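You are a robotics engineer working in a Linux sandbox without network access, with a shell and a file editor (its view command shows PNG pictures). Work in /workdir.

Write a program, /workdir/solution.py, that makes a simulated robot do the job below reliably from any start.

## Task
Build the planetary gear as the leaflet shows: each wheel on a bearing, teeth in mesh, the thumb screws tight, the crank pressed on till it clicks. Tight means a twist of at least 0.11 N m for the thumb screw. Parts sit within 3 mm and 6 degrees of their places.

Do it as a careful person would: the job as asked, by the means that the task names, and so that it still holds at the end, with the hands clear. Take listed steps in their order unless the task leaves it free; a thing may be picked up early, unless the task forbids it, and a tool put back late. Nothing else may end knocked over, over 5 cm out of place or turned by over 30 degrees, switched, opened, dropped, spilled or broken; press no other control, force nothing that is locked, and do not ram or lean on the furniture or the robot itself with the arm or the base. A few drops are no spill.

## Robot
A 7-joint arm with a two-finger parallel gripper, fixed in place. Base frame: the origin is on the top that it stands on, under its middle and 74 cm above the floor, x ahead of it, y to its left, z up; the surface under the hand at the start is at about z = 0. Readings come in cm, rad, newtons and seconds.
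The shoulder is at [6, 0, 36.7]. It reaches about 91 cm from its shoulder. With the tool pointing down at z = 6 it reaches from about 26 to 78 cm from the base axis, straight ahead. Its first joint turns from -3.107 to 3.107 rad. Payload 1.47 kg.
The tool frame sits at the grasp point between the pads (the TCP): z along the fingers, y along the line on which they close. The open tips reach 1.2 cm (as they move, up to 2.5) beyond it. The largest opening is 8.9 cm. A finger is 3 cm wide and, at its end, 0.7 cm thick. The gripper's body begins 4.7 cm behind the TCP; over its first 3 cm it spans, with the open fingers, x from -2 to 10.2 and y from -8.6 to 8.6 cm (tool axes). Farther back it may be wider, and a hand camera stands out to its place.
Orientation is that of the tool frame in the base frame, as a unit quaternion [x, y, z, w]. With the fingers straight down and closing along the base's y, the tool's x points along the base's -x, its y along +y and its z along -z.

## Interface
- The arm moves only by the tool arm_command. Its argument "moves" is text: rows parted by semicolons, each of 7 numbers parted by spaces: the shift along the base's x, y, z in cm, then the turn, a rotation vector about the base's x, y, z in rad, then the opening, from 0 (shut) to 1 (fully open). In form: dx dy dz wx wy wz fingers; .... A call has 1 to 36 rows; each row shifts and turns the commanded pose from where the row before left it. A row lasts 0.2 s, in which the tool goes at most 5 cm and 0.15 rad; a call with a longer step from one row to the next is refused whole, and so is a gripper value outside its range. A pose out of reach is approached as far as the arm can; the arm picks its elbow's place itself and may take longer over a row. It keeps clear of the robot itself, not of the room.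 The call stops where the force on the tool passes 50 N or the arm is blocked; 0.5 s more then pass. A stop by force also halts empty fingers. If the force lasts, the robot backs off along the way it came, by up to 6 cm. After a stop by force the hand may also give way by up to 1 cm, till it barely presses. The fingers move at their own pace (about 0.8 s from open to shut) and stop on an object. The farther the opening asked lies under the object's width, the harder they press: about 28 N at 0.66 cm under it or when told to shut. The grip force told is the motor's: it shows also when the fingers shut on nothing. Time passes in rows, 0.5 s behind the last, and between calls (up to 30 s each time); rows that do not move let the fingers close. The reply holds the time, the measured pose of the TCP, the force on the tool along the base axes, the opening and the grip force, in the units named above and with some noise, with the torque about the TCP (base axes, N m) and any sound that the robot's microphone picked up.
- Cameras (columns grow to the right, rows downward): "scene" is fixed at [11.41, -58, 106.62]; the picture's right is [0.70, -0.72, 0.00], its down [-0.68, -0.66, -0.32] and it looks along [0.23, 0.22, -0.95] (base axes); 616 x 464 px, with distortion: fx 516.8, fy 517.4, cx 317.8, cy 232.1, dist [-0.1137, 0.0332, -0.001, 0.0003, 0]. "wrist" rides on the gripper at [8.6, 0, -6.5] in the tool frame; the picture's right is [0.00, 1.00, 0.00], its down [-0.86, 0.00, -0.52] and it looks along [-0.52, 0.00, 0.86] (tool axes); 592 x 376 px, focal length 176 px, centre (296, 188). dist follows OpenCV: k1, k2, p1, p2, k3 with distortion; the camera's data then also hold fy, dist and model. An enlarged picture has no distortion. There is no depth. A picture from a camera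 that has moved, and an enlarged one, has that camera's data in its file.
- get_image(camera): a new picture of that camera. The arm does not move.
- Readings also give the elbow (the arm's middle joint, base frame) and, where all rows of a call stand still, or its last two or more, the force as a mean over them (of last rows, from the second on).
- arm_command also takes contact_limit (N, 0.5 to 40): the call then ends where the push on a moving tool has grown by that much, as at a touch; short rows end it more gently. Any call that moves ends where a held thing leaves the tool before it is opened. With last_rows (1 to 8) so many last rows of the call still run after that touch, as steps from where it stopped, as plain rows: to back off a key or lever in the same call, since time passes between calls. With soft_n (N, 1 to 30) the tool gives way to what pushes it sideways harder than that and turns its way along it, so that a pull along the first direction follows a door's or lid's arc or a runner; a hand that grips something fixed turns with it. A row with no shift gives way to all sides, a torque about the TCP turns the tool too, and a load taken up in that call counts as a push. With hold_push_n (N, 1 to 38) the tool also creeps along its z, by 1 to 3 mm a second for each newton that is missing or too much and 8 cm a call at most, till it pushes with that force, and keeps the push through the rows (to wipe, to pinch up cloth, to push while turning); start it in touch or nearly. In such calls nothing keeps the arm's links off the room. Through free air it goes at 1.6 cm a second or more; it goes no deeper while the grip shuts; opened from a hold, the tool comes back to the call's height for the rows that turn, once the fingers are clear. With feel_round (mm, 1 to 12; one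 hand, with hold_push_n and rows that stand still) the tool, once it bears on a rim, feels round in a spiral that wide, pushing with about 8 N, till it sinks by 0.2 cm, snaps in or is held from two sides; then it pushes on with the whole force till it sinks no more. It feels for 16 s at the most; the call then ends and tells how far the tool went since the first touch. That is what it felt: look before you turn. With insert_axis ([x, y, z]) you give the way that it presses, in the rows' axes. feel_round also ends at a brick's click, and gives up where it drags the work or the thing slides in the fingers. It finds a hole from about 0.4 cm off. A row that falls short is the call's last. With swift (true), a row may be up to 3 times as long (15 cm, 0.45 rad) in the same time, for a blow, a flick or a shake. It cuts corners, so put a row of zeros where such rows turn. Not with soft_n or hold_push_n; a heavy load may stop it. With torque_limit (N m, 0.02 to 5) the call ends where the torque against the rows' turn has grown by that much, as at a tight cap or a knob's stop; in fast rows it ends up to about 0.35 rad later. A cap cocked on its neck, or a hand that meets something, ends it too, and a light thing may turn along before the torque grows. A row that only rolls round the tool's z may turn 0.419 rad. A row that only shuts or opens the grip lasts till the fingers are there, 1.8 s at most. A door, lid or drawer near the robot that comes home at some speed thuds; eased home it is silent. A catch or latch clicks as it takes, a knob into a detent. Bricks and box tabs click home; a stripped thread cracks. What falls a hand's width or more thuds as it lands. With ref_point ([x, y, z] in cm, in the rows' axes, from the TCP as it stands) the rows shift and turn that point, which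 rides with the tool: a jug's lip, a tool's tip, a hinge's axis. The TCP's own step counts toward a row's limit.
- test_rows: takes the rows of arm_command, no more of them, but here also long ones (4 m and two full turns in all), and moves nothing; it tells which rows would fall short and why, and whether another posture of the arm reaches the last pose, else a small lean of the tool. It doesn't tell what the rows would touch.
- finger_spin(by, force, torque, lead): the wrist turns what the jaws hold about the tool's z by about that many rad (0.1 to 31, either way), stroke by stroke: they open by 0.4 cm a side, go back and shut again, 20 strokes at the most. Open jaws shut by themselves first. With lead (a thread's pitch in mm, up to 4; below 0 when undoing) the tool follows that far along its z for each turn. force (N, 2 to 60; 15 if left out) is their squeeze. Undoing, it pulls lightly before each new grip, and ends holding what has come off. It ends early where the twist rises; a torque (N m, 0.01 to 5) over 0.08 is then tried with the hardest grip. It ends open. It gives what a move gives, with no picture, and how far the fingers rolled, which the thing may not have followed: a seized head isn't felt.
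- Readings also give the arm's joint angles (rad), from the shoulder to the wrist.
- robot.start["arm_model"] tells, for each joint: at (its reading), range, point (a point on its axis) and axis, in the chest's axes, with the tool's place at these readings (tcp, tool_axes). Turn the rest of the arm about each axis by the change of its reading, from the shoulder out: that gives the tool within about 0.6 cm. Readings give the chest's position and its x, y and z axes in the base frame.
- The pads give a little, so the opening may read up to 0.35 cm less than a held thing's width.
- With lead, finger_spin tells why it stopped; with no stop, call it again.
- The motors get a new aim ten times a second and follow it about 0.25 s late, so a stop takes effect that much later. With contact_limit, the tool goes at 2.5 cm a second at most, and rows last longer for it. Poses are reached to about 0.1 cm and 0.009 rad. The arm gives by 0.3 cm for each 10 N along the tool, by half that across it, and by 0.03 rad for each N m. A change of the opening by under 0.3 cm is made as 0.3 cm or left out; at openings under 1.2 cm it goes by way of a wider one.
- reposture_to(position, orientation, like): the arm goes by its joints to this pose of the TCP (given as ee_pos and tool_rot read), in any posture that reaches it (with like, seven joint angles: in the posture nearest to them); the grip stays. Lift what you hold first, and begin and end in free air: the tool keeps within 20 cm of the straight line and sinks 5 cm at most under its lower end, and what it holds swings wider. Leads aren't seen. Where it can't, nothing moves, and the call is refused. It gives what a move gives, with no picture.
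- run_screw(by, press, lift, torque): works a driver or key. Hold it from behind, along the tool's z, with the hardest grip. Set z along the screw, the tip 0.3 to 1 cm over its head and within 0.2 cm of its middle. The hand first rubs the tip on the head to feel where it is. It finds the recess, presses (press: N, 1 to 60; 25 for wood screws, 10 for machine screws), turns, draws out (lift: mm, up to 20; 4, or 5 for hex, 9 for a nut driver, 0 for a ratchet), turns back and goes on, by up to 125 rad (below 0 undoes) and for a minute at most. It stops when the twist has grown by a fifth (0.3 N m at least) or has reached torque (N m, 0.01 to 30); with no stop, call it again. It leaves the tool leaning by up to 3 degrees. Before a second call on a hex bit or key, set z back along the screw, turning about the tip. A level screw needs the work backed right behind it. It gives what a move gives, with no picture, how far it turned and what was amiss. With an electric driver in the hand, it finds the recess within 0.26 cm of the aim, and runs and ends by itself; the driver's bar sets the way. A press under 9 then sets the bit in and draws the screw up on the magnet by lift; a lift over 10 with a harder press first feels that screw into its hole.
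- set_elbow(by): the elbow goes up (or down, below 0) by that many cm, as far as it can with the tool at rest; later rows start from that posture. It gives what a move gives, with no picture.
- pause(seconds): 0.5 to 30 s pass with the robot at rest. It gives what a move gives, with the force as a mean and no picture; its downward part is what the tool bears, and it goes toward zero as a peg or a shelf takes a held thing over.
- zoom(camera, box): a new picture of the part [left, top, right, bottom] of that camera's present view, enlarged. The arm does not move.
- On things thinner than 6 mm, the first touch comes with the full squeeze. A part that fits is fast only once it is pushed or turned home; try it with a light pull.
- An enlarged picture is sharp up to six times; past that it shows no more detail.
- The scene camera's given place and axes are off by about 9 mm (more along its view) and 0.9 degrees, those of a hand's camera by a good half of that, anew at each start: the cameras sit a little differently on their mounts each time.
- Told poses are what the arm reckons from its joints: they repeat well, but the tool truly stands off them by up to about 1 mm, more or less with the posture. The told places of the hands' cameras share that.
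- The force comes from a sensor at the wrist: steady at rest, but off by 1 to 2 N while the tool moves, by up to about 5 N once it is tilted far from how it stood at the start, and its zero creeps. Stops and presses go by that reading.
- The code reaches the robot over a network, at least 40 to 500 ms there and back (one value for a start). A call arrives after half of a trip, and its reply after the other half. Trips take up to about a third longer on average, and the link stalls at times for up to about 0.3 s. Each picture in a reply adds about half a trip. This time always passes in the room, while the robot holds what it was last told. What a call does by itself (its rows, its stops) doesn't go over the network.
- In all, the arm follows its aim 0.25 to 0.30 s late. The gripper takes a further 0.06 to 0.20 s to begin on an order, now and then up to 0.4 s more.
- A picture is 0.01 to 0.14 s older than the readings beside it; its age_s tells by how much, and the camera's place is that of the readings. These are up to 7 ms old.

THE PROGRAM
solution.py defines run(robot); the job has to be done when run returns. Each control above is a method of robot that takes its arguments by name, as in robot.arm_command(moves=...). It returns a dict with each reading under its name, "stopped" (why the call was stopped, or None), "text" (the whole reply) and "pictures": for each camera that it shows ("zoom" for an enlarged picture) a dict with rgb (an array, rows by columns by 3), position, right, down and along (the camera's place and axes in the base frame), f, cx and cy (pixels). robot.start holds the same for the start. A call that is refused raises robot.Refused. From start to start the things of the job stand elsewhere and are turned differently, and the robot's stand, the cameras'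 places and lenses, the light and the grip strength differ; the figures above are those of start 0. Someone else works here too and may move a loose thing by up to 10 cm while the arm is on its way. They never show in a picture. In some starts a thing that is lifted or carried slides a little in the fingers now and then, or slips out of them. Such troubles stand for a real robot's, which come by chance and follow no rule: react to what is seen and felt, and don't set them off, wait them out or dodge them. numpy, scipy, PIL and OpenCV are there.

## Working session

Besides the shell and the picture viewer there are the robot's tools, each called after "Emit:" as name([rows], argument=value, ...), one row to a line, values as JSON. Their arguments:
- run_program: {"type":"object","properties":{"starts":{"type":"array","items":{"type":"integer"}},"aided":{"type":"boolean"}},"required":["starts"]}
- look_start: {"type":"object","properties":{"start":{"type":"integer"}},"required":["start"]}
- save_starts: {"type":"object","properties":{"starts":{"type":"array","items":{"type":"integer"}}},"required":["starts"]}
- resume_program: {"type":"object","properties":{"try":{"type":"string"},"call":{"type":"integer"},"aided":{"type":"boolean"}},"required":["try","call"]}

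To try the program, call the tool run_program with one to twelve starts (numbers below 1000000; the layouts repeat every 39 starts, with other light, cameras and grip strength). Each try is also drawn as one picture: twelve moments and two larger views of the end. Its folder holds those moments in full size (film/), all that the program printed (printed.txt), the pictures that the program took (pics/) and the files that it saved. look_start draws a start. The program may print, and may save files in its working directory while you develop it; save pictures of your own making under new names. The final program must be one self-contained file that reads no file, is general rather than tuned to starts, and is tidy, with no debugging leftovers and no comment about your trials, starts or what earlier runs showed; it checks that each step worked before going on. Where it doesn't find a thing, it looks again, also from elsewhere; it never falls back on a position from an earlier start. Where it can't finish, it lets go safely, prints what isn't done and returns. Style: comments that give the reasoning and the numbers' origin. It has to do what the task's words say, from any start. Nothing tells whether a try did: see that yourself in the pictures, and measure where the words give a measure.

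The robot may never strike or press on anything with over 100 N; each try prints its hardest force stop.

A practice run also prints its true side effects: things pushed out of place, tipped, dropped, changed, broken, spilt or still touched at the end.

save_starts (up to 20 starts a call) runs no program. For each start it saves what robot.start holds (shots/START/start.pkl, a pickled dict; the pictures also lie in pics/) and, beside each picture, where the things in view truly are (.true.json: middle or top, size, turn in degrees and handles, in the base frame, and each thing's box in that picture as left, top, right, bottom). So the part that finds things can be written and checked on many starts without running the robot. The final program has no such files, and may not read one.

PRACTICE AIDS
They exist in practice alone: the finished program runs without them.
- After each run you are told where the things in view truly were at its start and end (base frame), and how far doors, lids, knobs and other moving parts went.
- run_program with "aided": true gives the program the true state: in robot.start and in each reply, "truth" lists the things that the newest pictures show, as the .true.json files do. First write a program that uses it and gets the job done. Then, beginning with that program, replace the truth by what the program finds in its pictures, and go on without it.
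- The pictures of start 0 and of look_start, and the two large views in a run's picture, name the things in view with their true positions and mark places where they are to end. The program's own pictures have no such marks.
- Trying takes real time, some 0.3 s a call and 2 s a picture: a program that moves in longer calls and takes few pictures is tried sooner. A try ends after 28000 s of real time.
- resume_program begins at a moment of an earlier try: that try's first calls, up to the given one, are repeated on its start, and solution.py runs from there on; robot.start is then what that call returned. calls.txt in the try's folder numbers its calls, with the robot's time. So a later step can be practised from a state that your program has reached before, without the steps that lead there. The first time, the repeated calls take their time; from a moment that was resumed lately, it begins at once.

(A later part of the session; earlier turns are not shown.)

```bash
cd /workdir && cat src/75_fit.py src/80_build.py src/90_run.py
```

```text
# ---------------------------------------------------------------- putting parts in their places

class Fitter(Fetcher):
    """Brings a held part down onto its seat, and presses it home if it is a tight fit."""

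    def base_cues(self, view):
        """The edges of the plate and of the parts that sit close on it, as far as nothing hides them."""
        cover, cues = self.arm.fingers_in(view), []
        if self.held:
            cover = cover | silhouette(view, self.arm.pose @ self.held.pose, self.held.solid)

        def curves_of(part, pieces):
            def curves(view, T):
                points, normals, signs = outline(view, T @ part.pose, pieces, -1, part.solid, 6)
                return apply(part.pose, points), normals, signs
            return curves

        for kind in ("crank", "sun", "screw", "base", "carrier"):   # from the top down
            for part in (part for part in self.built if part.kind == kind):
                pieces = SHAFT if kind == "sun" else part.solid
                if kind == "base":
                    cues.append(unhidden((view, view.light, pin_curves, 0.03), cover))
                    continue
                if kind in ("sun", "carrier"):
                    cues.append(unhidden((view, colourfulness(view.rgb, kind), curves_of(part, pieces), 0.1), cover))
                cover = cover | silhouette(view, self.base @ part.pose, pieces)
        for part in self.built[1:]:
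            cover = cover | silhouette(view, self.base @ part.pose, part.solid)
        return cues + [unhidden((view, view.light, track_curves, 0.03), cover)]

    def locate(self):
        """Measures the base anew from where the hand is: it can creep on the mat, and the arm's
        own error differs by a millimetre from posture to posture."""
        view = self.arm.look(apply(self.base, np.vstack([polar(6.8, angles(12), TRACK_TOP), PINS + PIN_TOP * Z, [SUN_TOP * Z]])))
        cues = self.base_cues(view)

        def fit(start):
            return fit_edges(cues, lambda x: level(self.base, x), start, np.array([0.2, 0.2, 0.1, 0.01]), (8, 5, 3, 2, 2))

        x, share = fit(np.zeros(4))
        if share < 0.55:   # it may have been shoved
            other, better = fit(search_level(cues, self.base, 3.0))
            x, share = (other, better) if better > share + 0.2 else (x, share)
        note("locate", x, share, view, cues)
        if share > 0.4:
            self.base = level(self.base, x)

    def loading_step(self, down):
        """Under load the arm springs mostly about its shoulder, so outwards as well as up, and
        would drag the base along. This step of the aim adds load and no side force."""
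        lever = self.arm.position - self.arm.kin.shoulder
        return down * np.r_[0.8 * lever[2] * lever[:2] / (lever[:2] @ lever[:2]), -1]

    def stir(self, radius, axis, twist_by, load=0.2):
        """Bears lightly on the part and takes it once round a small circle, turning it to and fro
        about its axis, so that its chamfers catch; then lets the load and the side force off."""
        arm = self.arm
        arm.rest()
        zero, start, step = arm.force, arm.pose, self.loading_step(load)
        poses = [shift(step)] + [shift(step + polar(radius, a)) @ about(axis, twist_by * np.sin(a) * Z) for a in angles(8)]
        arm.follow([P @ start for P in poses + [shift(step)] * 3])
        force = arm.force - zero
        note("stir", radius, arm.position - start[:3, 3], force)
        arm.rows([np.r_[np.clip(0.025 * force * [1, 1, 0], -0.2, 0.2) - self.loading_step(0.04 * force[2]), 0, 0, 0]])

    def push(self, seat, limit, stride=0.35, to_click=False):
        """From a light touch, pushes straight down in short steps till the TCP bottoms at the
        height `seat`, or it clicks, or the force reaches the limit; then eases off.
        Returns the height left."""
        arm = self.arm
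        arm.rest()
        zero, spring, loading, clicks = arm.force, np.zeros(3), 1.0, arm.clicks
        for _ in range(40):
            force, before = arm.force - zero, arm.position
            if force[2] > limit or before[2] < seat - 0.35:
                break
            down = np.clip((limit + 1 - force[2]) * 0.04, 0.08, stride)   # the arm yields 0.4 mm/N
            if loading < 0.2 and before[2] > seat + 0.9:
                down = 0.7
            step = self.loading_step(loading * down) - (1 - loading) * down * Z
            step[:2] += np.clip(0.02 * force[:2], -0.15, 0.15)
            stopped = arm.rows([np.r_[step, 0, 0, 0], np.zeros(6), np.zeros(6)])
            spring = np.zeros(3) if stopped else spring + step - (arm.position - before)
            loading = np.clip(1 - 1.5 * (before - arm.position)[2] / down, 0, 1)
            note("step", arm.position[2] - seat, arm.force - zero, arm.position[:2], arm.opening)
            bottomed = loading > 0.6 and arm.force[2] - zero[2] > force[2] + 10 * down and arm.position[2] < seat + 0.15
            if (arm.clicks > clicks if to_click else bottomed) or (stopped and LET_SLIP not in stopped):
                break
        left = arm.position[2] - seat
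        arm.rows([np.r_[-spring / 3, 0, 0, 0]] * 3)
        return left

    def press(self, part, spot, opening, start, limit=44):
        """Presses a part home with the finger tips on a spot of it, which stands at most `start`
        above its place. Returns how far above its place the spot ended."""
        arm, heights = self.arm, self.heights()
        heights.clear(apply(self.base @ part.pose, spot), 0.7)   # a pin may rise between the tips

        def tool(roll):
            tips = apply(self.base @ part.pose, spot)
            return shift(tips + tip_reach(opening) * Z) @ turn((heading(arm.kin.shoulder - tips) + roll) * Z) @ turn(PI * X)

        # The tips hold best against side forces that run across their closing axis.
        roll = min(PI + angles(24), key=lambda a: self.strain(shift(0, 0, 0.2) @ tool(a), (opening,), heights) + 2 * abs(np.sin(a)))
        hover = shift(0, 0, start + 2.0) @ tool(roll)
        arm.lift(max(0.5, hover[2, 3] - arm.position[2]))
        arm.grip(opening)
        if norm(hover[:3, 3] - arm.position) < 2 and abs(arm.joints - arm.kin.inverse(hover)).max() < 1.7 and part.kind != "crank":
            arm.move(hover)
        else:
            self.travel(hover)
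        self.locate()
        T = tool(roll)
        arm.settle(shift(0, 0, start + 0.4) @ T)
        arm.probe(shift(0, 0, -0.4) @ T, 3)
        left = self.push(T[2, 3], limit, to_click=part.kind == "crank")
        arm.lift(start + 2.0 - left, 1.0)
        note("pressed", left)
        return left

    def touch_at(self, over, reach, limit):
        """Lifts the held part to the height of `over`, goes across to it, and comes down by `reach`
        at most, till it touches. Dragging the part there would swing it in the pads."""
        arm = self.arm
        arm.follow([shift(0, 0, over[2, 3] - arm.position[2]) @ arm.pose, over, over,
                    shift(0, 0, -reach) @ over], 0.3, contact_limit=limit)

    @staticmethod
    def poses_round(T, pitch, count):
        """T and poses beside it on a grid of triangles, the likeliest first: the pictures of a held
        part and of its seat are least sure along the camera's view."""
        along, across = unit(np.cross(T[:3, 1], Z)), T[:3, 1]
        grid = [(i + j / 2, 0.87 * j) for i in range(7, -8, -1) for j in range(-3, 4)]
        return [shift(pitch * (a * along + b * across)) @ T
                for a, b in sorted(grid, key=lambda spot: np.hypot(spot[0], 1.6 * spot[1]))[:count]]

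    def work_in(self, T, step, axis):
        """Lowers the held part onto its seat, stirring it where it catches, till it is down or a
        tight fit has taken hold of it."""
        arm, radius = self.arm, 0.18
        for _ in range(7):
            before = arm.position[2] - T[2, 3]
            arm.probe(shift(0, 0, -before - 0.4) @ arm.pose, 3)
            left = arm.position[2] - T[2, 3]
            note("lowered", left, (arm.position - T[:3, 3])[:2])
            if left < 0.2 or radius > 0.4 or not self.holding():
                break
            self.stir(radius, axis, step.twist * radius / 0.18, 0.3 if step.bites else 0.2)
            if arm.position[2] - T[2, 3] < step.bites:
                break
            radius += 0.08 * (arm.position[2] - T[2, 3] > before - 0.6)

    def find_mouth(self, T, step, axis):
        """For a part that is tight from the start. It goes in freely by only 1.5 mm, less than its
        height in the hand is known to. So it is first set down well beside its seat, and then
        stirred on spots round the seat, till it sinks lower than it stood there."""
        arm, over = self.arm, shift(0, 0, step.entry + 0.35) @ T
        self.touch_at(shift(0.45 * T[:3, 1]) @ over, 0.9, 3)
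        top = arm.position[2]
        note("lowered", top - T[2, 3], (arm.position - T[:3, 3])[:2])
        for spot in self.poses_round(over, 0.2, 13):
            self.touch_at(spot, step.entry + 0.75, 3)
            note("lowered", arm.position[2] - T[2, 3], (arm.position - T[:3, 3])[:2])
            self.stir(0.2, axis, 0, 0.3)
            if arm.position[2] < top - 0.1 or not self.holding():
                return
            top = max(arm.position[2], top - 0.03)   # with each stir it may creep up the pads
        raise Trouble(f"the {step.kind} did not find its seat")

    def tap_in(self, T):
        """Tries the held screw's tip on spots ever farther round the mouth of its hole, where the
        tool is at T, till it goes in."""
        arm = self.arm
        arm.rest()
        free, misses = arm.force, [0.0]
        for spot in self.poses_round(shift(0, 0, 0.45) @ T, 0.1, 45):
            rim_depth = min(misses[-4:])   # with each tap the screw may creep in the pads
            self.touch_at(spot, 0.45 + rim_depth + LEAD_IN + 0.45, 2.5)
            depth = T[2, 3] - arm.position[2]
            if not self.holding() or depth > rim_depth + LEAD_IN + 0.42:
                break
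            # Once the thread has caught, a lift of 3 mm pulls on it with some 6 N.
            arm.rows([np.r_[0.15 * Z, 0, 0, 0]] * 2 + [np.zeros(6)] * 3)
            note("tap", (spot - T)[:2, 3], arm.position - T[:3, 3], depth, arm.force - free)
            if arm.force[2] < free[2] - 2.5 or depth > rim_depth + LEAD_IN - 0.13:
                return arm.rows([np.r_[-0.3 * Z, 0, 0, 0]])
            misses.append(depth)
        raise Trouble("the screw's tip did not find the thread")

    def find_head(self, screw):
        """Measures the head of a screw on its pin by the rim of its top; returns its pose, or None."""
        arm, T = self.arm, self.base @ screw.pose
        view = arm.look(apply(T, cylinder(1.5, 1.3, 3.2)))
        cues = [unhidden((view, view.light, head_curves, 0.03), arm.fingers_in(view))]
        starts = [shift(0, 0, z) @ T for z in np.arange(-0.6, 0.61, 0.1)]
        pose, share = max((refine(cues, S, shift(S[:3, 3]), (0.1, 0.1, 0.1, 1e-4, 1e-4, 1e-4), (4, 3, 2, 1.5))
                           for S in starts), key=second)
        note("head", share, pose, T, view)
        return pose if share > 0.6 and norm((pose - T)[:2, 3]) < 0.4 else None


# ---------------------------------------------------------------- the leaflet's steps

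# place: of the part's underside, in the plate's frame; turns: how many headings are alike;
# entry: the height above that place at which the part can first touch; hover: from where the
# pins are in sight past it; bites: the height under which a tight fit may hold it (0 for a loose
# one); twist: how far to turn it to and fro where it catches; tips: where the finger tips bear
# on it to press it home, and their opening.
Step = collections.namedtuple("Step", "kind place turns entry hover bites twist tips", defaults=(0, 0, None))
SPACER_SEAT = COLLAR_TOP + 0.7
CARRIER_SEAT = SPACER_SEAT + 2.2
SUN_SHOULDER, SUN_TOP = COLLAR_TOP + 5.35, COLLAR_TOP + 6.6
STEPS = (
    [Step("bearing", at + COLLAR_TOP * Z, 24, top - COLLAR_TOP, 6.1, top - COLLAR_TOP, 0, (0.7, 1.2))
     for at, top in zip([np.zeros(3), *PINS], [CENTRE_PIN_TOP] + 3 * [PIN_TOP])]
    + [Step("planet", pin + COLLAR_TOP * Z, 12, 3.6, 6.8, 0.65, 0, (1.4, 1.2)) for pin in PINS]
    + [Step("sun", COLLAR_TOP * Z, 12, 3.1, 6.8, 0.65, 0.07, (6.6, 0.15)),
       Step("ring", TRACK_TOP * Z, 36, 3.7, 7.5, 0, 0.025)]
    + [Step("spacer", pin + SPACER_SEAT * Z, 24, 2.9, 6.5) for pin in PINS]
    + [Step("carrier", CARRIER_SEAT * Z, 3, 3.7, 6.0, 0, 0.03)]
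    + [Step("screw", pin + (PIN_TOP - LEAD_IN) * Z, 24, LEAD_IN, 6.5) for pin in PINS]
    + [Step("crank", SUN_SHOULDER * Z, 1, 1.25, 4.0, 1.25, 0, (1.27, 1.2))])
TIGHT = 0.16    # N m: 0.11 is asked for, and the wrist's sensor may err by 0.02
STROKE = 1.4    # how far the fingers can turn a screw without coming near the sun's shaft


class Builder(Fitter):
    left = 0.0    # how far the part last placed still stands above its seat

    def planets_heading(self):
        """The mean heading of the planets' teeth, from their pattern of colour round each pin."""
        view = self.picture_of(apply(self.base, polar(6.5, angles(12), 4.0)), 20)
        if view is None:
            raise Trouble("the planets cannot be seen")
        colour, around = colourfulness(view.rgb, "planet"), angles(360)
        teeth = [(sample(colour, view.project(apply(self.base, pin + polar(1.9, around, COLLAR_TOP + 0.9)))[None])[0]
                  * np.exp(12j * around)).mean() for pin in PINS]
        note("teeth", np.degrees(np.angle(teeth) / 12), np.abs(teeth), view)
        return np.angle(sum(teeth)) / 12

    def seats(self, step):
        """The poses in which the part is right. Of 12 : 12 : 36 teeth, a gap has to face a tooth."""
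        yaw = PIN_ANGLES[0] if step.kind == "carrier" else 0
        if step.kind in ("sun", "ring"):
            planets = self.planets_heading()
            yaw = PI / 12 - planets if step.kind == "sun" else (planets - PI / 12) / 3
        return [shift(step.place) @ turn((yaw + a) * Z) for a in angles(step.turns)]

    def place(self, step):
        """Fetches the part and leaves it on its seat, or as far down as a tight fit lets it go."""
        arm, seats = self.arm, self.seats(step)
        self.fetch(step.kind, [self.base @ seat for seat in seats])
        seat = inv(self.base) @ self.carry([self.base @ seat for seat in seats], step.hover)
        if not self.check_hold():
            raise Trouble(f"the {step.kind} does not show where it should be between the fingers")
        self.locate()
        arm.clicks = 0
        T, axis = self.base @ seat @ inv(self.held.pose), apply(self.base, step.place)
        if arm.kin.inverse(T) is None:
            raise Trouble(f"the {step.kind} has swung in the fingers, and its place is out of reach")
        arm.settle(shift(0, 0, step.entry + 0.4) @ T)
        if step.kind == "screw":
            self.tap_in(shift(0, 0, step.entry) @ T)
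        else:
            (self.work_in if step.bites < step.entry else self.find_mouth)(T, step, axis)
            self.left = self.push(T[2, 3], 9, 0.25)
            note("worked", step.kind, self.left)
            if not self.holding() or not -0.55 < self.left < step.bites + 0.3:
                raise Trouble(f"the {step.kind} stopped {self.left:.1f} cm above its place")
        self.let_go()
        self.built.append(Thing(step.kind, seat))

    def reject(self, part, reason):
        """Counts a placed part as loose again, so that it will be looked for and taken anew."""
        self.built.remove(part)
        self.things.append(Thing(part.kind, self.base @ part.pose))
        raise Trouble(f"the {part.kind} {reason}")

    def press_home(self, part, step):
        for _ in range(3):
            self.left = self.press(part, step.tips[0] * Z, step.tips[1], max(self.left, 0) + 0.3)
            if self.arm.clicks if part.kind == "crank" else self.left < 0.15:
                break
        if abs(self.left) > 0.3:
            self.reject(part, f"was {self.left:.1f} cm off its height when pressed")
        if part.kind == "crank" and not self.arm.clicks:
            raise Hopeless("the crank was pressed down, but no click was heard")

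    def confirm(self, part, step):
        """Looks whether a loose fit has stayed in its place. Brass does not show against the yellow
        planets, but a spacer that went down its pin's whole length cannot be elsewhere."""
        self.arm.lift(step.entry + 1.5)
        if part.kind != "spacer":
            thing = Thing(part.kind, self.base @ part.pose)
            pose, grade = self.part_fitter(thing)(thing.pose, shift(thing.middle), (0.2, 0.2, 0.3, 0.05, 0.05, 0.01))
            off = norm((pose - thing.pose)[:3, 3]) + slant(pose) * np.ptp(thing.points[:, 0]) / 2
            note("confirm", part.kind, grade, off)
            if grade < 0.3 or off > 0.6:
                self.reject(part, "has not stayed in its place")

    def tighten(self, screw):
        """Takes a started screw from above and turns it till it is both down and tight."""
        arm, lowest = self.arm, PIN_TOP - LEAD_IN - THREAD
        heights, head = self.heights(screw), self.base @ screw.pose
        outward = heading((head - self.base)[:3, 3])

        def tool(roll):   # the finger tips start level with the underside of the head, which sinks
            tips = apply(head, (0, 0, SCREW_TOP - 1.1))
            return shift(tips + tip_reach(1.9) * Z) @ turn((outward + roll) * Z) @ DOWN

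        # Midway through a stroke, the fingers close across the line from the screw to the sun.
        start = STROKE / 2 + min((0, PI), key=lambda a: sum(
            self.strain(tool(a + side * STROKE / 2), (2.6,), heights) for side in (1, -1)))
        arm.lift(max(0.5, self.base[2, 3] + 15 - arm.position[2]))
        arm.grip(2.6)
        self.travel(shift(0, 0, 4.0) @ tool(start))
        self.locate()
        head = self.find_head(screw)
        if head is None:
            self.reject(screw, "does not stand on its pin")
        arm.settle(shift(0, 0, 1.5) @ tool(start))
        if arm.probe(tool(start), 4):
            raise Trouble("the fingers met something beside the screw")
        # Fast strokes would overshoot the torque, so they end 1.5 mm before the screw seems due.
        tight = self.screw_down((min((head - self.base)[2, 3] - lowest, THREAD) - 0.15) / PITCH * 2 * PI)
        arm.lift(4.0)
        head = self.find_head(screw)
        if head is None:
            raise Trouble("the screw's head does not show after turning")
        screw.pose[2, 3] = (head - self.base)[2, 3]
        if not tight or screw.pose[2, 3] > lowest + 0.35:
            raise Trouble("the screw is not both down and tight")

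    def screw_down(self, free):
        """Turns the screw between the fingers stroke by stroke, fast for the first `free` rad.
        Tells whether the twist rose to TIGHT."""
        arm, turned = self.arm, 0.0
        while turned < max(free, 0) + 30:
            arm.grip(0)
            if not 1.5 < arm.opening < 2.15:
                closed = arm.opening
                arm.grip(2.6)
                raise Trouble(f"the fingers closed to {closed:.1f} cm on the screw's head")
            before, fast = arm.pose, turned + STROKE < free
            stopped = arm.roll(STROKE, 0.36 if fast else 0.05, torque_limit=TIGHT)
            rolled = -rotvec(arm.pose @ inv(before))[2]
            note("stroke", turned, rolled, stopped, arm.reply["wrist_torque"], arm.force)
            arm.grip(2.45)
            if stopped:
                return "torque" in stopped
            arm.roll(-STROKE, 0.36)
            turned += rolled
        return False

    def finish(self, part, step):
        if step.kind == "screw":
            self.tighten(part)
        elif step.tips:
            self.press_home(part, step)
        else:
            self.confirm(part, step)
        note("built", part)

    def recover(self):
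        """Leaves the hand empty and clear after a trouble, and looks at what has become of things."""
        arm = self.arm
        if self.held and not self.holding():
            self.held, self.scene = None, arm.position
        arm.lift(max(0.5, self.base[2, 3] + 15 - arm.position[2]))
        if self.held:
            kind, heights = self.held.kind, self.heights()
            ups = [self.grasp.up] + [Z] * (kind != "screw")
            self.set_down([resting(kind, up, spot, a) for up in ups
                           for spot in self.spots_for(kind, up, arm.position, heights) for a in angles(12)], 1.0)
        elif self.scene is not None:
            self.survey_round(self.scene, 11)

    def do(self, step):
        """Does a step, setting things straight and trying again after each trouble."""
        count = len(self.built)
        for attempt in range(8):
            try:
                if attempt:
                    self.recover()
                if len(self.built) == count:
                    self.place(step)
                return self.finish(self.built[-1], step)
            except Hopeless:
                raise
            except (Trouble, self.robot.Refused) as trouble:
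                print(f"{step.kind}: {trouble}")
                note("TROUBLE", trouble)
        raise Trouble(f"the {step.kind} could not be fitted")

    def withdraw(self):
        """Ends with an empty hand, well above the table."""
        arm = self.arm
        try:
            if self.held:
                self.recover()
        except (Trouble, self.robot.Refused) as trouble:
            print(trouble)
        if self.holding():   # it goes down where it is, so that it does not fall
            arm.probe(shift(0, 0, -arm.position[2]) @ arm.pose, 2.5)
            self.let_go()
        arm.follow([shift(0, 0, max(3, 25 - arm.position[2])) @ arm.pose])


def run(robot):
    builder, to_do = Builder(robot), list(STEPS)
    try:
        builder.find_kit()
        builder.survey(TILES)
        while to_do:
            builder.do(to_do[0])
            to_do.pop(0)
        print("The planetary gear is built.")
    except (Trouble, robot.Refused) as trouble:
        print(f"Stopped because {trouble}. Not fitted: {', '.join(step.kind for step in to_do)}.")
    builder.withdraw()
```

```bash
cd /workdir && cat dev/hooks.py dev/d1.py dev/a1.py dev/t_why.py dev/cp.py dev/off.py dev/lg.sh dev/ed.py; cat dev/t_up.py
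```

```text
# ---- development only
import pickle, time, sys, os, traceback
from PIL import Image
np.set_printoptions(suppress=True,precision=2,linewidth=200)
USUAL={'stopped','text','t','ee_pos','tool_rot','contact_force','mean force','wrist_torque','opening','gripper_force','joint angles','elbow',"joints allow a turn about the tool's z of",'chest position','chest axes','pictures','truth'}
CAP=[1e9]
class Timeout(Exception): pass
class Spy:
    def __init__(s,robot): s._r=robot; s.start=robot.start; s.Refused=robot.Refused; s.n=0; s.truth=robot.start.get('truth'); s.log=open('log.txt','w'); s.t=0
    def __getattr__(s,k):
        f=getattr(s._r,k)
        def g(**a):
            if s.t>CAP[0]: CAP[0]=1e9; raise Timeout()
            s.n+=1; r=f(**a)
            if r.get('truth'): s.truth=r['truth']
            if 'ee_pos' in r:
                s.t=r['t']; m=a.get('moves',''); extra={i:j for i,j in r.items() if i not in USUAL and not i.startswith('stopped')}
                tail=r['text'].split(']]')[-1].strip().replace('\n',' | ').replace('the force on the tool changed by as much as was asked','touch').split('; the commanded')[0]
                s.log.write(f"{s.n} {k[:7]} {m.count(';')+1} {dict((i,j) for i,j in a.items() if i not in('moves','like','position','orientation')) or ''} t{r['t']} {r['ee_pos']} F{r['contact_force']} T{r['wrist_torque']} o{r['opening']} g{r['gripper_force']} q{np.round(r['joint angles'],1).tolist()} {tail} {extra or ''}\n".replace(', ',' '))
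            else: s.log.write(f"{s.n} {k}\n")
            s.log.flush(); return r
        return g
SPY=None; W=None; LAST=[None]
def six(T): return np.r_[T[:3,3],rotvec(T)]
def say(*a):
    SPY.log.write('# '+' '.join(str(np.round(x,2)) if isinstance(x,(float,np.ndarray)) else str(x) for x in a)+'\n'); SPY.log.flush()
def draw(name,view,pts):
    im=cv2.resize(view.picture['rgb'],None,fx=2,fy=2,interpolation=cv2.INTER_CUBIC)
    for u in np.clip(view.project(pts),-9,5e3)*2-.5: cv2.circle(im,(int(round(u[0])),int(round(u[1]))),1,(255,0,255),-1)
    Image.fromarray(im).save(name+'.jpg',quality=88)
def curve(kind,view,pose): return apply(pose,(seal_curves(view,pose) if kind=='bearing' else outline(view,pose,SHAPES[kind],0,spacing=8))[0])
def note(what,*a):
    if SPY is None: return
    n=SPY.n
    if what=='examine':
        say(what,n,a[0],float(a[1]),'merit',float(a[3].merit),(inv(W.kit)@(a[3].pose if a[2] is None else a[2]))[:3,3],*(() if a[2] is None else ('tilt',np.degrees(slant(a[2])))))
        if all(a[4]): dump(f'ex{n}',dict(kind=a[0],thing=tdump(a[3]),views=[vdump(v) for v in a[4]],pose=a[2],kit=W.kit))
        if a[2] is not None: draw(f'ex{n}',a[4][0],curve(a[0],a[4][0],a[2]))
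    elif what=='fit':
        kind,g,pose,old,pivot,view=a; say('fit',n,kind,float(g),six(inv(pivot)@pose@inv(old)@pivot))
        dump(f'fit{n}',dict(kind=kind,pose=pose,old=old,pivot=pivot,view=vdump(view),tool=W.arm.pose,opening=W.arm.opening,kit=W.kit)); draw(f'fit{n}',view,curve(kind,view,pose))
    elif what=='locate':
        say(what,n,a[0][:3],round(a[0][3],3),float(a[1])); view=a[2]; T=level(W.base,a[0])
        dump(f'loc{n}',dict(view=vdump(view),kit=W.base,x=a[0],tool=W.arm.pose,opening=W.arm.opening,held=tdump(W.held),built=[tdump(t) for t in W.built[1:]]))
        draw(f'loc{n}',view,apply(T,np.vstack([c[2](view,T)[0] for c in a[3]])))
    elif what=='head':
        say(what,n,float(a[0]),(inv(W.base)@a[1])[:3,3]-(inv(W.base)@a[2])[:3,3]*[1,1,0]); dump(f'head{n}',dict(view=vdump(a[3]),pose=a[1],old=a[2],tool=W.arm.pose,opening=W.arm.opening)); draw(f'head{n}',a[3],apply(a[1],head_curves(a[3],a[1])[0]))
    elif what=='teeth': say(what,n,a[0],a[1]); dump(f'teeth{n}',dict(view=vdump(a[2]),base=W.base)); Image.fromarray(a[2].picture['rgb']).save(f'teeth{n}.png')
    elif what=='picked': say(what,a[0],a[1],six(a[2]@inv(a[3])))
    elif what=='plan': say(what,a[0],a[1],a[2] and ('cost',round(float(a[2].grasp.cost),2),'open',round(a[2].opening,2),'z.up',round(float(a[2].grasp.pose[:3,2]@a[2].grasp.up),2),'cam',round(float(a[2].grasp.pose[:3,0]@a[2].grasp.up),2)))
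    elif what=='survey': say(what,len(a[0]),[(t.kind[:3],*np.round(apply(inv(W.kit),t.middle)[:2]).astype(int).tolist(),round(float(t.merit),1)) for t in a[1] if t.merit>.25])
    elif what=='built': say('BUILT',a[0].kind,'t',SPY.t,'base',(inv(W.kit)@W.base)[:3,3],round(heading((inv(W.kit)@W.base)[:3,0]),3))
    else: say(what,*a)
def dump(name,obj): pickle.dump(obj,open(name+'.pkl','wb'))
def vdump(v): return dict(picture=v.picture,mount=np.r_[(inv(v.told)@v.camera)[:3,3],rotvec(inv(v.told)@v.camera)],gains=v.gains)
def tdump(t): return None if t is None else dict(t.__dict__)
def tload(d):
    if d is None: return None
    t=object.__new__(Thing); t.__dict__.update(d); return t
def save(w,name):
    a=w.arm; say('CHECKPOINT',name,'call',SPY.n)
    dump('cp_'+name,dict(n=SPY.n,start={k:v for k,v in SPY.start.items()},arm=dict(reply=a.reply,asked=a.asked,bias=a.bias,mount=a.mount,gains=a.gains),kit=w.kit,base=w.base,things=[tdump(t) for t in w.things],built=[tdump(t) for t in w.built],held=tdump(w.held),
       grasp=w.grasp and tuple(w.grasp),rest=dict(scene=w.scene,refuted=w.refuted)))
def begin(robot,cls,path=None):
    global SPY,W
    SPY=Spy(robot)
    if path is None:
        W=cls(SPY); return W
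    d=pickle.load(open(path,'rb')); SPY.start=d['start']; SPY.n=d['n']; W=w=cls(SPY); w.arm.__dict__.update(d['arm']); w.set_kit(d['kit'])
    w.things=[tload(t) for t in d['things']]; w.built=[tload(t) for t in d['built']] or w.built; w.base=d.get('base',w.kit); w.held=tload(d['held']); w.__dict__.update(d['rest']); w.maps=Survey(w.kit)
    w.grasp=d.get('grasp') and Grasp(*d['grasp'])
    w.arm.rest(); return w
def shot(w,name,centre,r):
    v=w.arm.look(np.array(centre)+np.vstack([polar(r,angles(8)),[r*Z*.5,-r*Z*.5]])); Image.fromarray(v.picture['rgb']).save(name+'.png'); dump(name,vdump(v)); return v
def which():
    return int(os.getcwd().rsplit('start',1)[1]) if 'start' in os.getcwd() else -1
class Dev(Builder):
    drop=0; hovering=False; tries=0
    def planets_heading(s):
        return Builder.planets_heading(s) if any(p.kind=='planet' for p in s.built) else 0.
    def tighten(s,screw):
        s.arm.lift(max(0.5, s.base[2, 3] + 15 - s.arm.position[2]))
    def recover(s):
        s.tries+=1
        if s.tries>4: raise Hopeless('gave up')
        Builder.recover(s)
    def carry(s,goals,hover,enough=0.):
        if not s.drop or hover==3.0: return Builder.carry(s,goals,hover,enough)
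        s.drop-=1; arm=s.arm; kind=s.held.kind
        if RNG.random()<OVER:
            Builder.carry(s,goals,hover,enough)
            T=shift(polar(RNG.uniform(1,7),RNG.uniform(0,2*PI)))@arm.pose
            try: s.travel(T)
            except Trouble: pass
        else:
            arm.lift(5); d=(s.base[:3,3]-arm.position)*[1,1,0]
            try: s.travel(shift(d*RNG.uniform(.2,.7))@arm.pose)
            except Trouble: pass
        at=apply(inv(s.kit),apply(arm.pose,s.held.middle))
        arm.asked=s.grasp.width+(2.5 if kind=='ring' else .7); arm.rows([np.r_[polar(1.0,RNG.uniform(0,6.3)),0,0,0]]*3); arm.lift(4); arm.grip(0); s.held=None; s.scene=arm.position
        arm.grip(FULL_OPENING); s.ctx=f'{s.i}'
        v=s.picture_of(apply(s.kit,polar(9,angles(8),3)+at*[1,1,0]),20)
        if v: Image.fromarray(v.picture['rgb']).save(f'drop{s.i}.jpg',quality=90); dump(f'drop{s.i}',vdump(v))
        tr=[apply(inv(s.kit),t['centre']) for t in SPY.truth or [] if kind in t['name']]
        tr=[p for p in tr if all(norm((p-b.middle)[:2])>.5 or b.kind!=kind for b in s.built)]
        p=min(tr,key=lambda p:norm((p-at)[:2]),default=None)
        say('DROP',s.i,kind,at,'now',p); print(f'[{s.i} {kind} fell to {None if p is None else np.round(p,1)}]',end=' ')
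        raise Trouble('test drop')
def run(robot):
    global RNG
    w=begin(robot,Dev); n=which(); CAP[0]=CAPS; RNG=np.random.default_rng(n+SEED)
    drops=pick_drops(RNG)
    try:
        w.find_kit(); w.survey(TILES)
        for i in STEPLIST:
            w.i,w.drop,w.tries=i,int(i in drops),0; save(w,str(i))
            try: w.do(STEPS[i]); print(i,'ok',round(SPY.t),end='; ')
            except Trouble as e:
                print(i,'FAILED',e,round(SPY.t)); say('FAILED',i,e); w.withdraw()
                if len(w.built)<i+2: w.built.append(Thing(STEPS[i].kind,shift(STEPS[i].place-30*Z)))
    except Exception as e:
        print('END',repr(e),traceback.format_exc()[-700:] if not isinstance(e,(Trouble,Timeout)) else '')
    CAP[0]=1e9; w.withdraw()
def pick_drops(R):
    return [*R.choice(4,2,replace=False),4+R.integers(3),7+R.integers(2),9+R.integers(3),[12,16][R.integers(2)],*(13+R.choice(3,2,replace=False))]
CAPS=2300; SEED=0; OVER=.6; STEPLIST=range(17)
class Dev(Builder):
    def planets_heading(s):
        return Builder.planets_heading(s) if any(p.kind=='planet' for p in s.built) else 0.
    def do(s,step):
        i=[x is step for x in STEPS].index(True); save(s,str(i)); Builder.do(s,step)
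        if i in(3,7,8,12,15,16): shot(s,f'after{i}',apply(s.base,(0,0,5)),7)
        print(i,round(SPY.t),end='; ')
def run(robot):
    w=begin(robot,Dev); n=which(); print('start',n); CAP[0]=CAPS
    try:
        w.find_kit(); w.survey(TILES)
        for i in SUBSETS.get(n,range(17)): w.do(STEPS[i])
        print('DONE')
        if n not in SUBSETS:
            v=w.picture_of(apply(w.base,polar(7.5,angles(12),4.0)),22); Image.fromarray(v.picture['rgb']).save('final.png')
    except Exception as e:
        print('END',repr(e),traceback.format_exc()[-700:] if not isinstance(e,(Trouble,Timeout)) else '')
    CAP[0]=1e9; w.withdraw()
CAPS=3000
SUBSETS={}
import sys; sys.path.insert(0,'/workdir/dev')
from cp import *
import sol
def case(s,i,ex,run='021',show=True):
    w=load(f'/workdir/runs/{run}_start{s}/cp_{i}.pkl'); d=pickle.load(open(f'/workdir/runs/{run}_start{s}/ex{ex}.pkl','rb'))
    th=Thing(d['kind'],d['pose']); w.things=[t for t in w.things if norm((t.middle-th.middle)[:2])>2]+[th]
    w.built=[b for b in w.built if b.pose[2,3]>-5]
    if apply(inv(w.kit),th.points)[:,1].max()>13:
        from t_leaf import survey_views
        S=Survey(w.kit)
        for b,v in list(zip(TILES,survey_views(f'/workdir/runs/{run}_start{s}')[1]))[5:]:
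            c=int((b[0]-S.BOX[0])/S.CELL); f=S.first_line(v,b); S.foot[c:c+len(f)]=f
        w.fixed=Heights(w.kit,S.leaflet_foot); print('foot',S.leaflet_foot(apply(inv(w.kit),th.middle)[0]+np.arange(-6,7,3.)))
    H=w.heights(th); seats=[w.base@shift(STEPS[i].place)@turn(a*Z) for a in angles(STEPS[i].turns)]
    print('==',s,i,th.kind,apply(inv(w.kit),th.middle),'axis',(inv(w.kit)@th.pose)[:3,2],'reach',round(norm((th.middle-w.arm.kin.shoulder)[:2])))
    t0=time.time()
    fit=[g for g in grasps_of(th) if g.fitting]; p=w.plan(th,fit,lambda g:seats,H); print('  direct',p and (round(p.grasp.cost,2),p.opening))
    for f in (grasps_of,awkward_grasps):
        G=f(th); room=[g for g in G if H.room(th.pose@g.pose,(g.width+.6,g.width))]; ok=[g for g in room if w.strain(th.pose@g.pose,(g.width+.6,g.width),H)<np.inf]
        print('  ',f.__name__,len(G),'room',len(room),'strain ok',len(ok),[(way.__name__,(lambda p:p and round(p.grasp.cost,2))(w.plan(th,G,way,H))) for way in w.ways_to_move(th,H,seats)],round(time.time()-t0,1))
    return w,th,H
CASES=[(8,11,920),(19,10,781),(6,11,803),(17,3,313),(18,3,352),(19,3,302),(9,7,1171),(12,7,640),(0,7,651),(19,6,479)]
if __name__=='__main__':
    for c in (eval(sys.argv[1]) if len(sys.argv)>1 else CASES): case(*c)
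import sys; sys.path.insert(0,'/workdir/dev')
from off import *
def tload(d):
    if d is None: return None
    t=object.__new__(Thing); t.__dict__.update(d); return t
def load(path,cls=Builder):
    d=pickle.load(open(path,'rb'))
    class R: start=d['start']
    w=cls(R); w.arm.__dict__.update(d['arm']); w.set_kit(d['kit']); w.things=[tload(t) for t in d['things']]; w.built=[tload(t) for t in d['built']]; w.base=d['base']; w.held=tload(d['held'])
    return w
import sys, json, pickle, glob, time
sys.path.insert(0,'/workdir')
from sol import *
from PIL import Image
from mont import mont
np.set_printoptions(suppress=True,precision=3,linewidth=170)
def loadpic(path):
    d=json.load(open(path+'.json')); d['rgb']=np.array(Image.open(path+'.png').convert('RGB')); return d
def vload(d): return View(d['picture'],d['mount'],d['gains'])
def overlay(view,pts,s=2,col=(255,0,255),im=None):
    if im is None: im=cv2.resize(view.picture['rgb'],None,fx=s,fy=s,interpolation=cv2.INTER_CUBIC)
    for u in view.project(pts)*s-0.5: cv2.circle(im,(int(round(u[0])),int(round(u[1]))),1,col,-1)
    return im
def truth0(s): return json.load(open(f'/workdir/shots/{s}/pics/000_scene.true.json'))['things']
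def kit0(s):
    b=[t for t in truth0(s) if t['name']=='skate bearing']; yaw=rad(b[0]['yaw'])
    c=np.mean([t['centre'] for t in b],0); c[2]=0
    return shift(c)@turn(yaw*Z)@shift(19.25,15,0)
class Dummy:
    def __init__(s,n): s.start=pickle.load(open(f'/workdir/shots/{n}/start.pkl','rb'))
STARTS=[0,2,3,4,6,8,10,12,16,17]
def data(s): return pickle.load(open(f'/workdir/runs/006_start{s}/data.pkl','rb'))
KIND={'skate bearing':'bearing','planet gear':'planet','sun gear':'sun','ring gear':'ring','brass spacer':'spacer','carrier bridge':'carrier','thumb screw':'screw','crank':'crank','hand crank':'crank'}
#!/bin/bash
# lg.sh run_start from to  : notes between two call numbers;  add "all" for the calls too
awk -v a=$2 -v b=$3 -v all=$4 '/^[0-9]/{n=$1; if(all&&n>=a&&n<=b)print; next} n>=a&&n<=b&&!/EXTRA \{.stopped/' /workdir/runs/$1/log.txt | sed "s/{'stopped in row.*//; s/  */ /g; s/\[ /[/g; s/ \]/]/g; s/-0\. /0 /g; s/0\. /0 /g; s/arm_com //; s/'contact_limit': /lim/" | cut -c1-${W:-150}
def sub(path, old, new, count=1):
    s=open('/workdir/'+path).read()
    assert s.count(old)>=1, (path, old[:70])
    open('/workdir/'+path,'w').write(s.replace(old,new) if count==0 else s.replace(old,new,count))
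def between(path, a, b, new):
    s=open('/workdir/'+path).read(); i=s.index(a); j=s.index(b,i) if b else len(s)
    open('/workdir/'+path,'w').write(s[:i]+new+s[j:])
import sys; sys.path.insert(0,'/workdir/dev')
from cp import *
w=load('/workdir/runs/020_start7/cp_15.pkl')
th=[t for t in w.things if t.kind=='screw' and t.measured][0]
print(apply(inv(w.kit),th.middle),th.pose[2,2])
H=w.heights(th)
seats=[w.base@s for s in w.seats(STEPS[15])]
lying=w.ways_to_move(th,H,seats)[0]
gs=grasps_of(th); print(len(gs),collections.Counter(round(g.cost,2) for g in gs))
t0=time.time()
for g in gs:
    if g.cost<1.6: continue
    T=th.pose@g.pose
    s=w.strain(T,(g.width+1.2,g.width),H); s2=w.strain(T,(g.width+.6,g.width),H)
    if min(s,s2)<99:
        goals=lying(g)
        print(round(g.cost,2),round(s,2),round(s2,2),len(goals),w.best_goal(inv(g.pose),g.width,goals,H)[0],[round(float((G@g.pose)[2,2]),2) for G in goals[::16]])
print(time.time()-t0)
```

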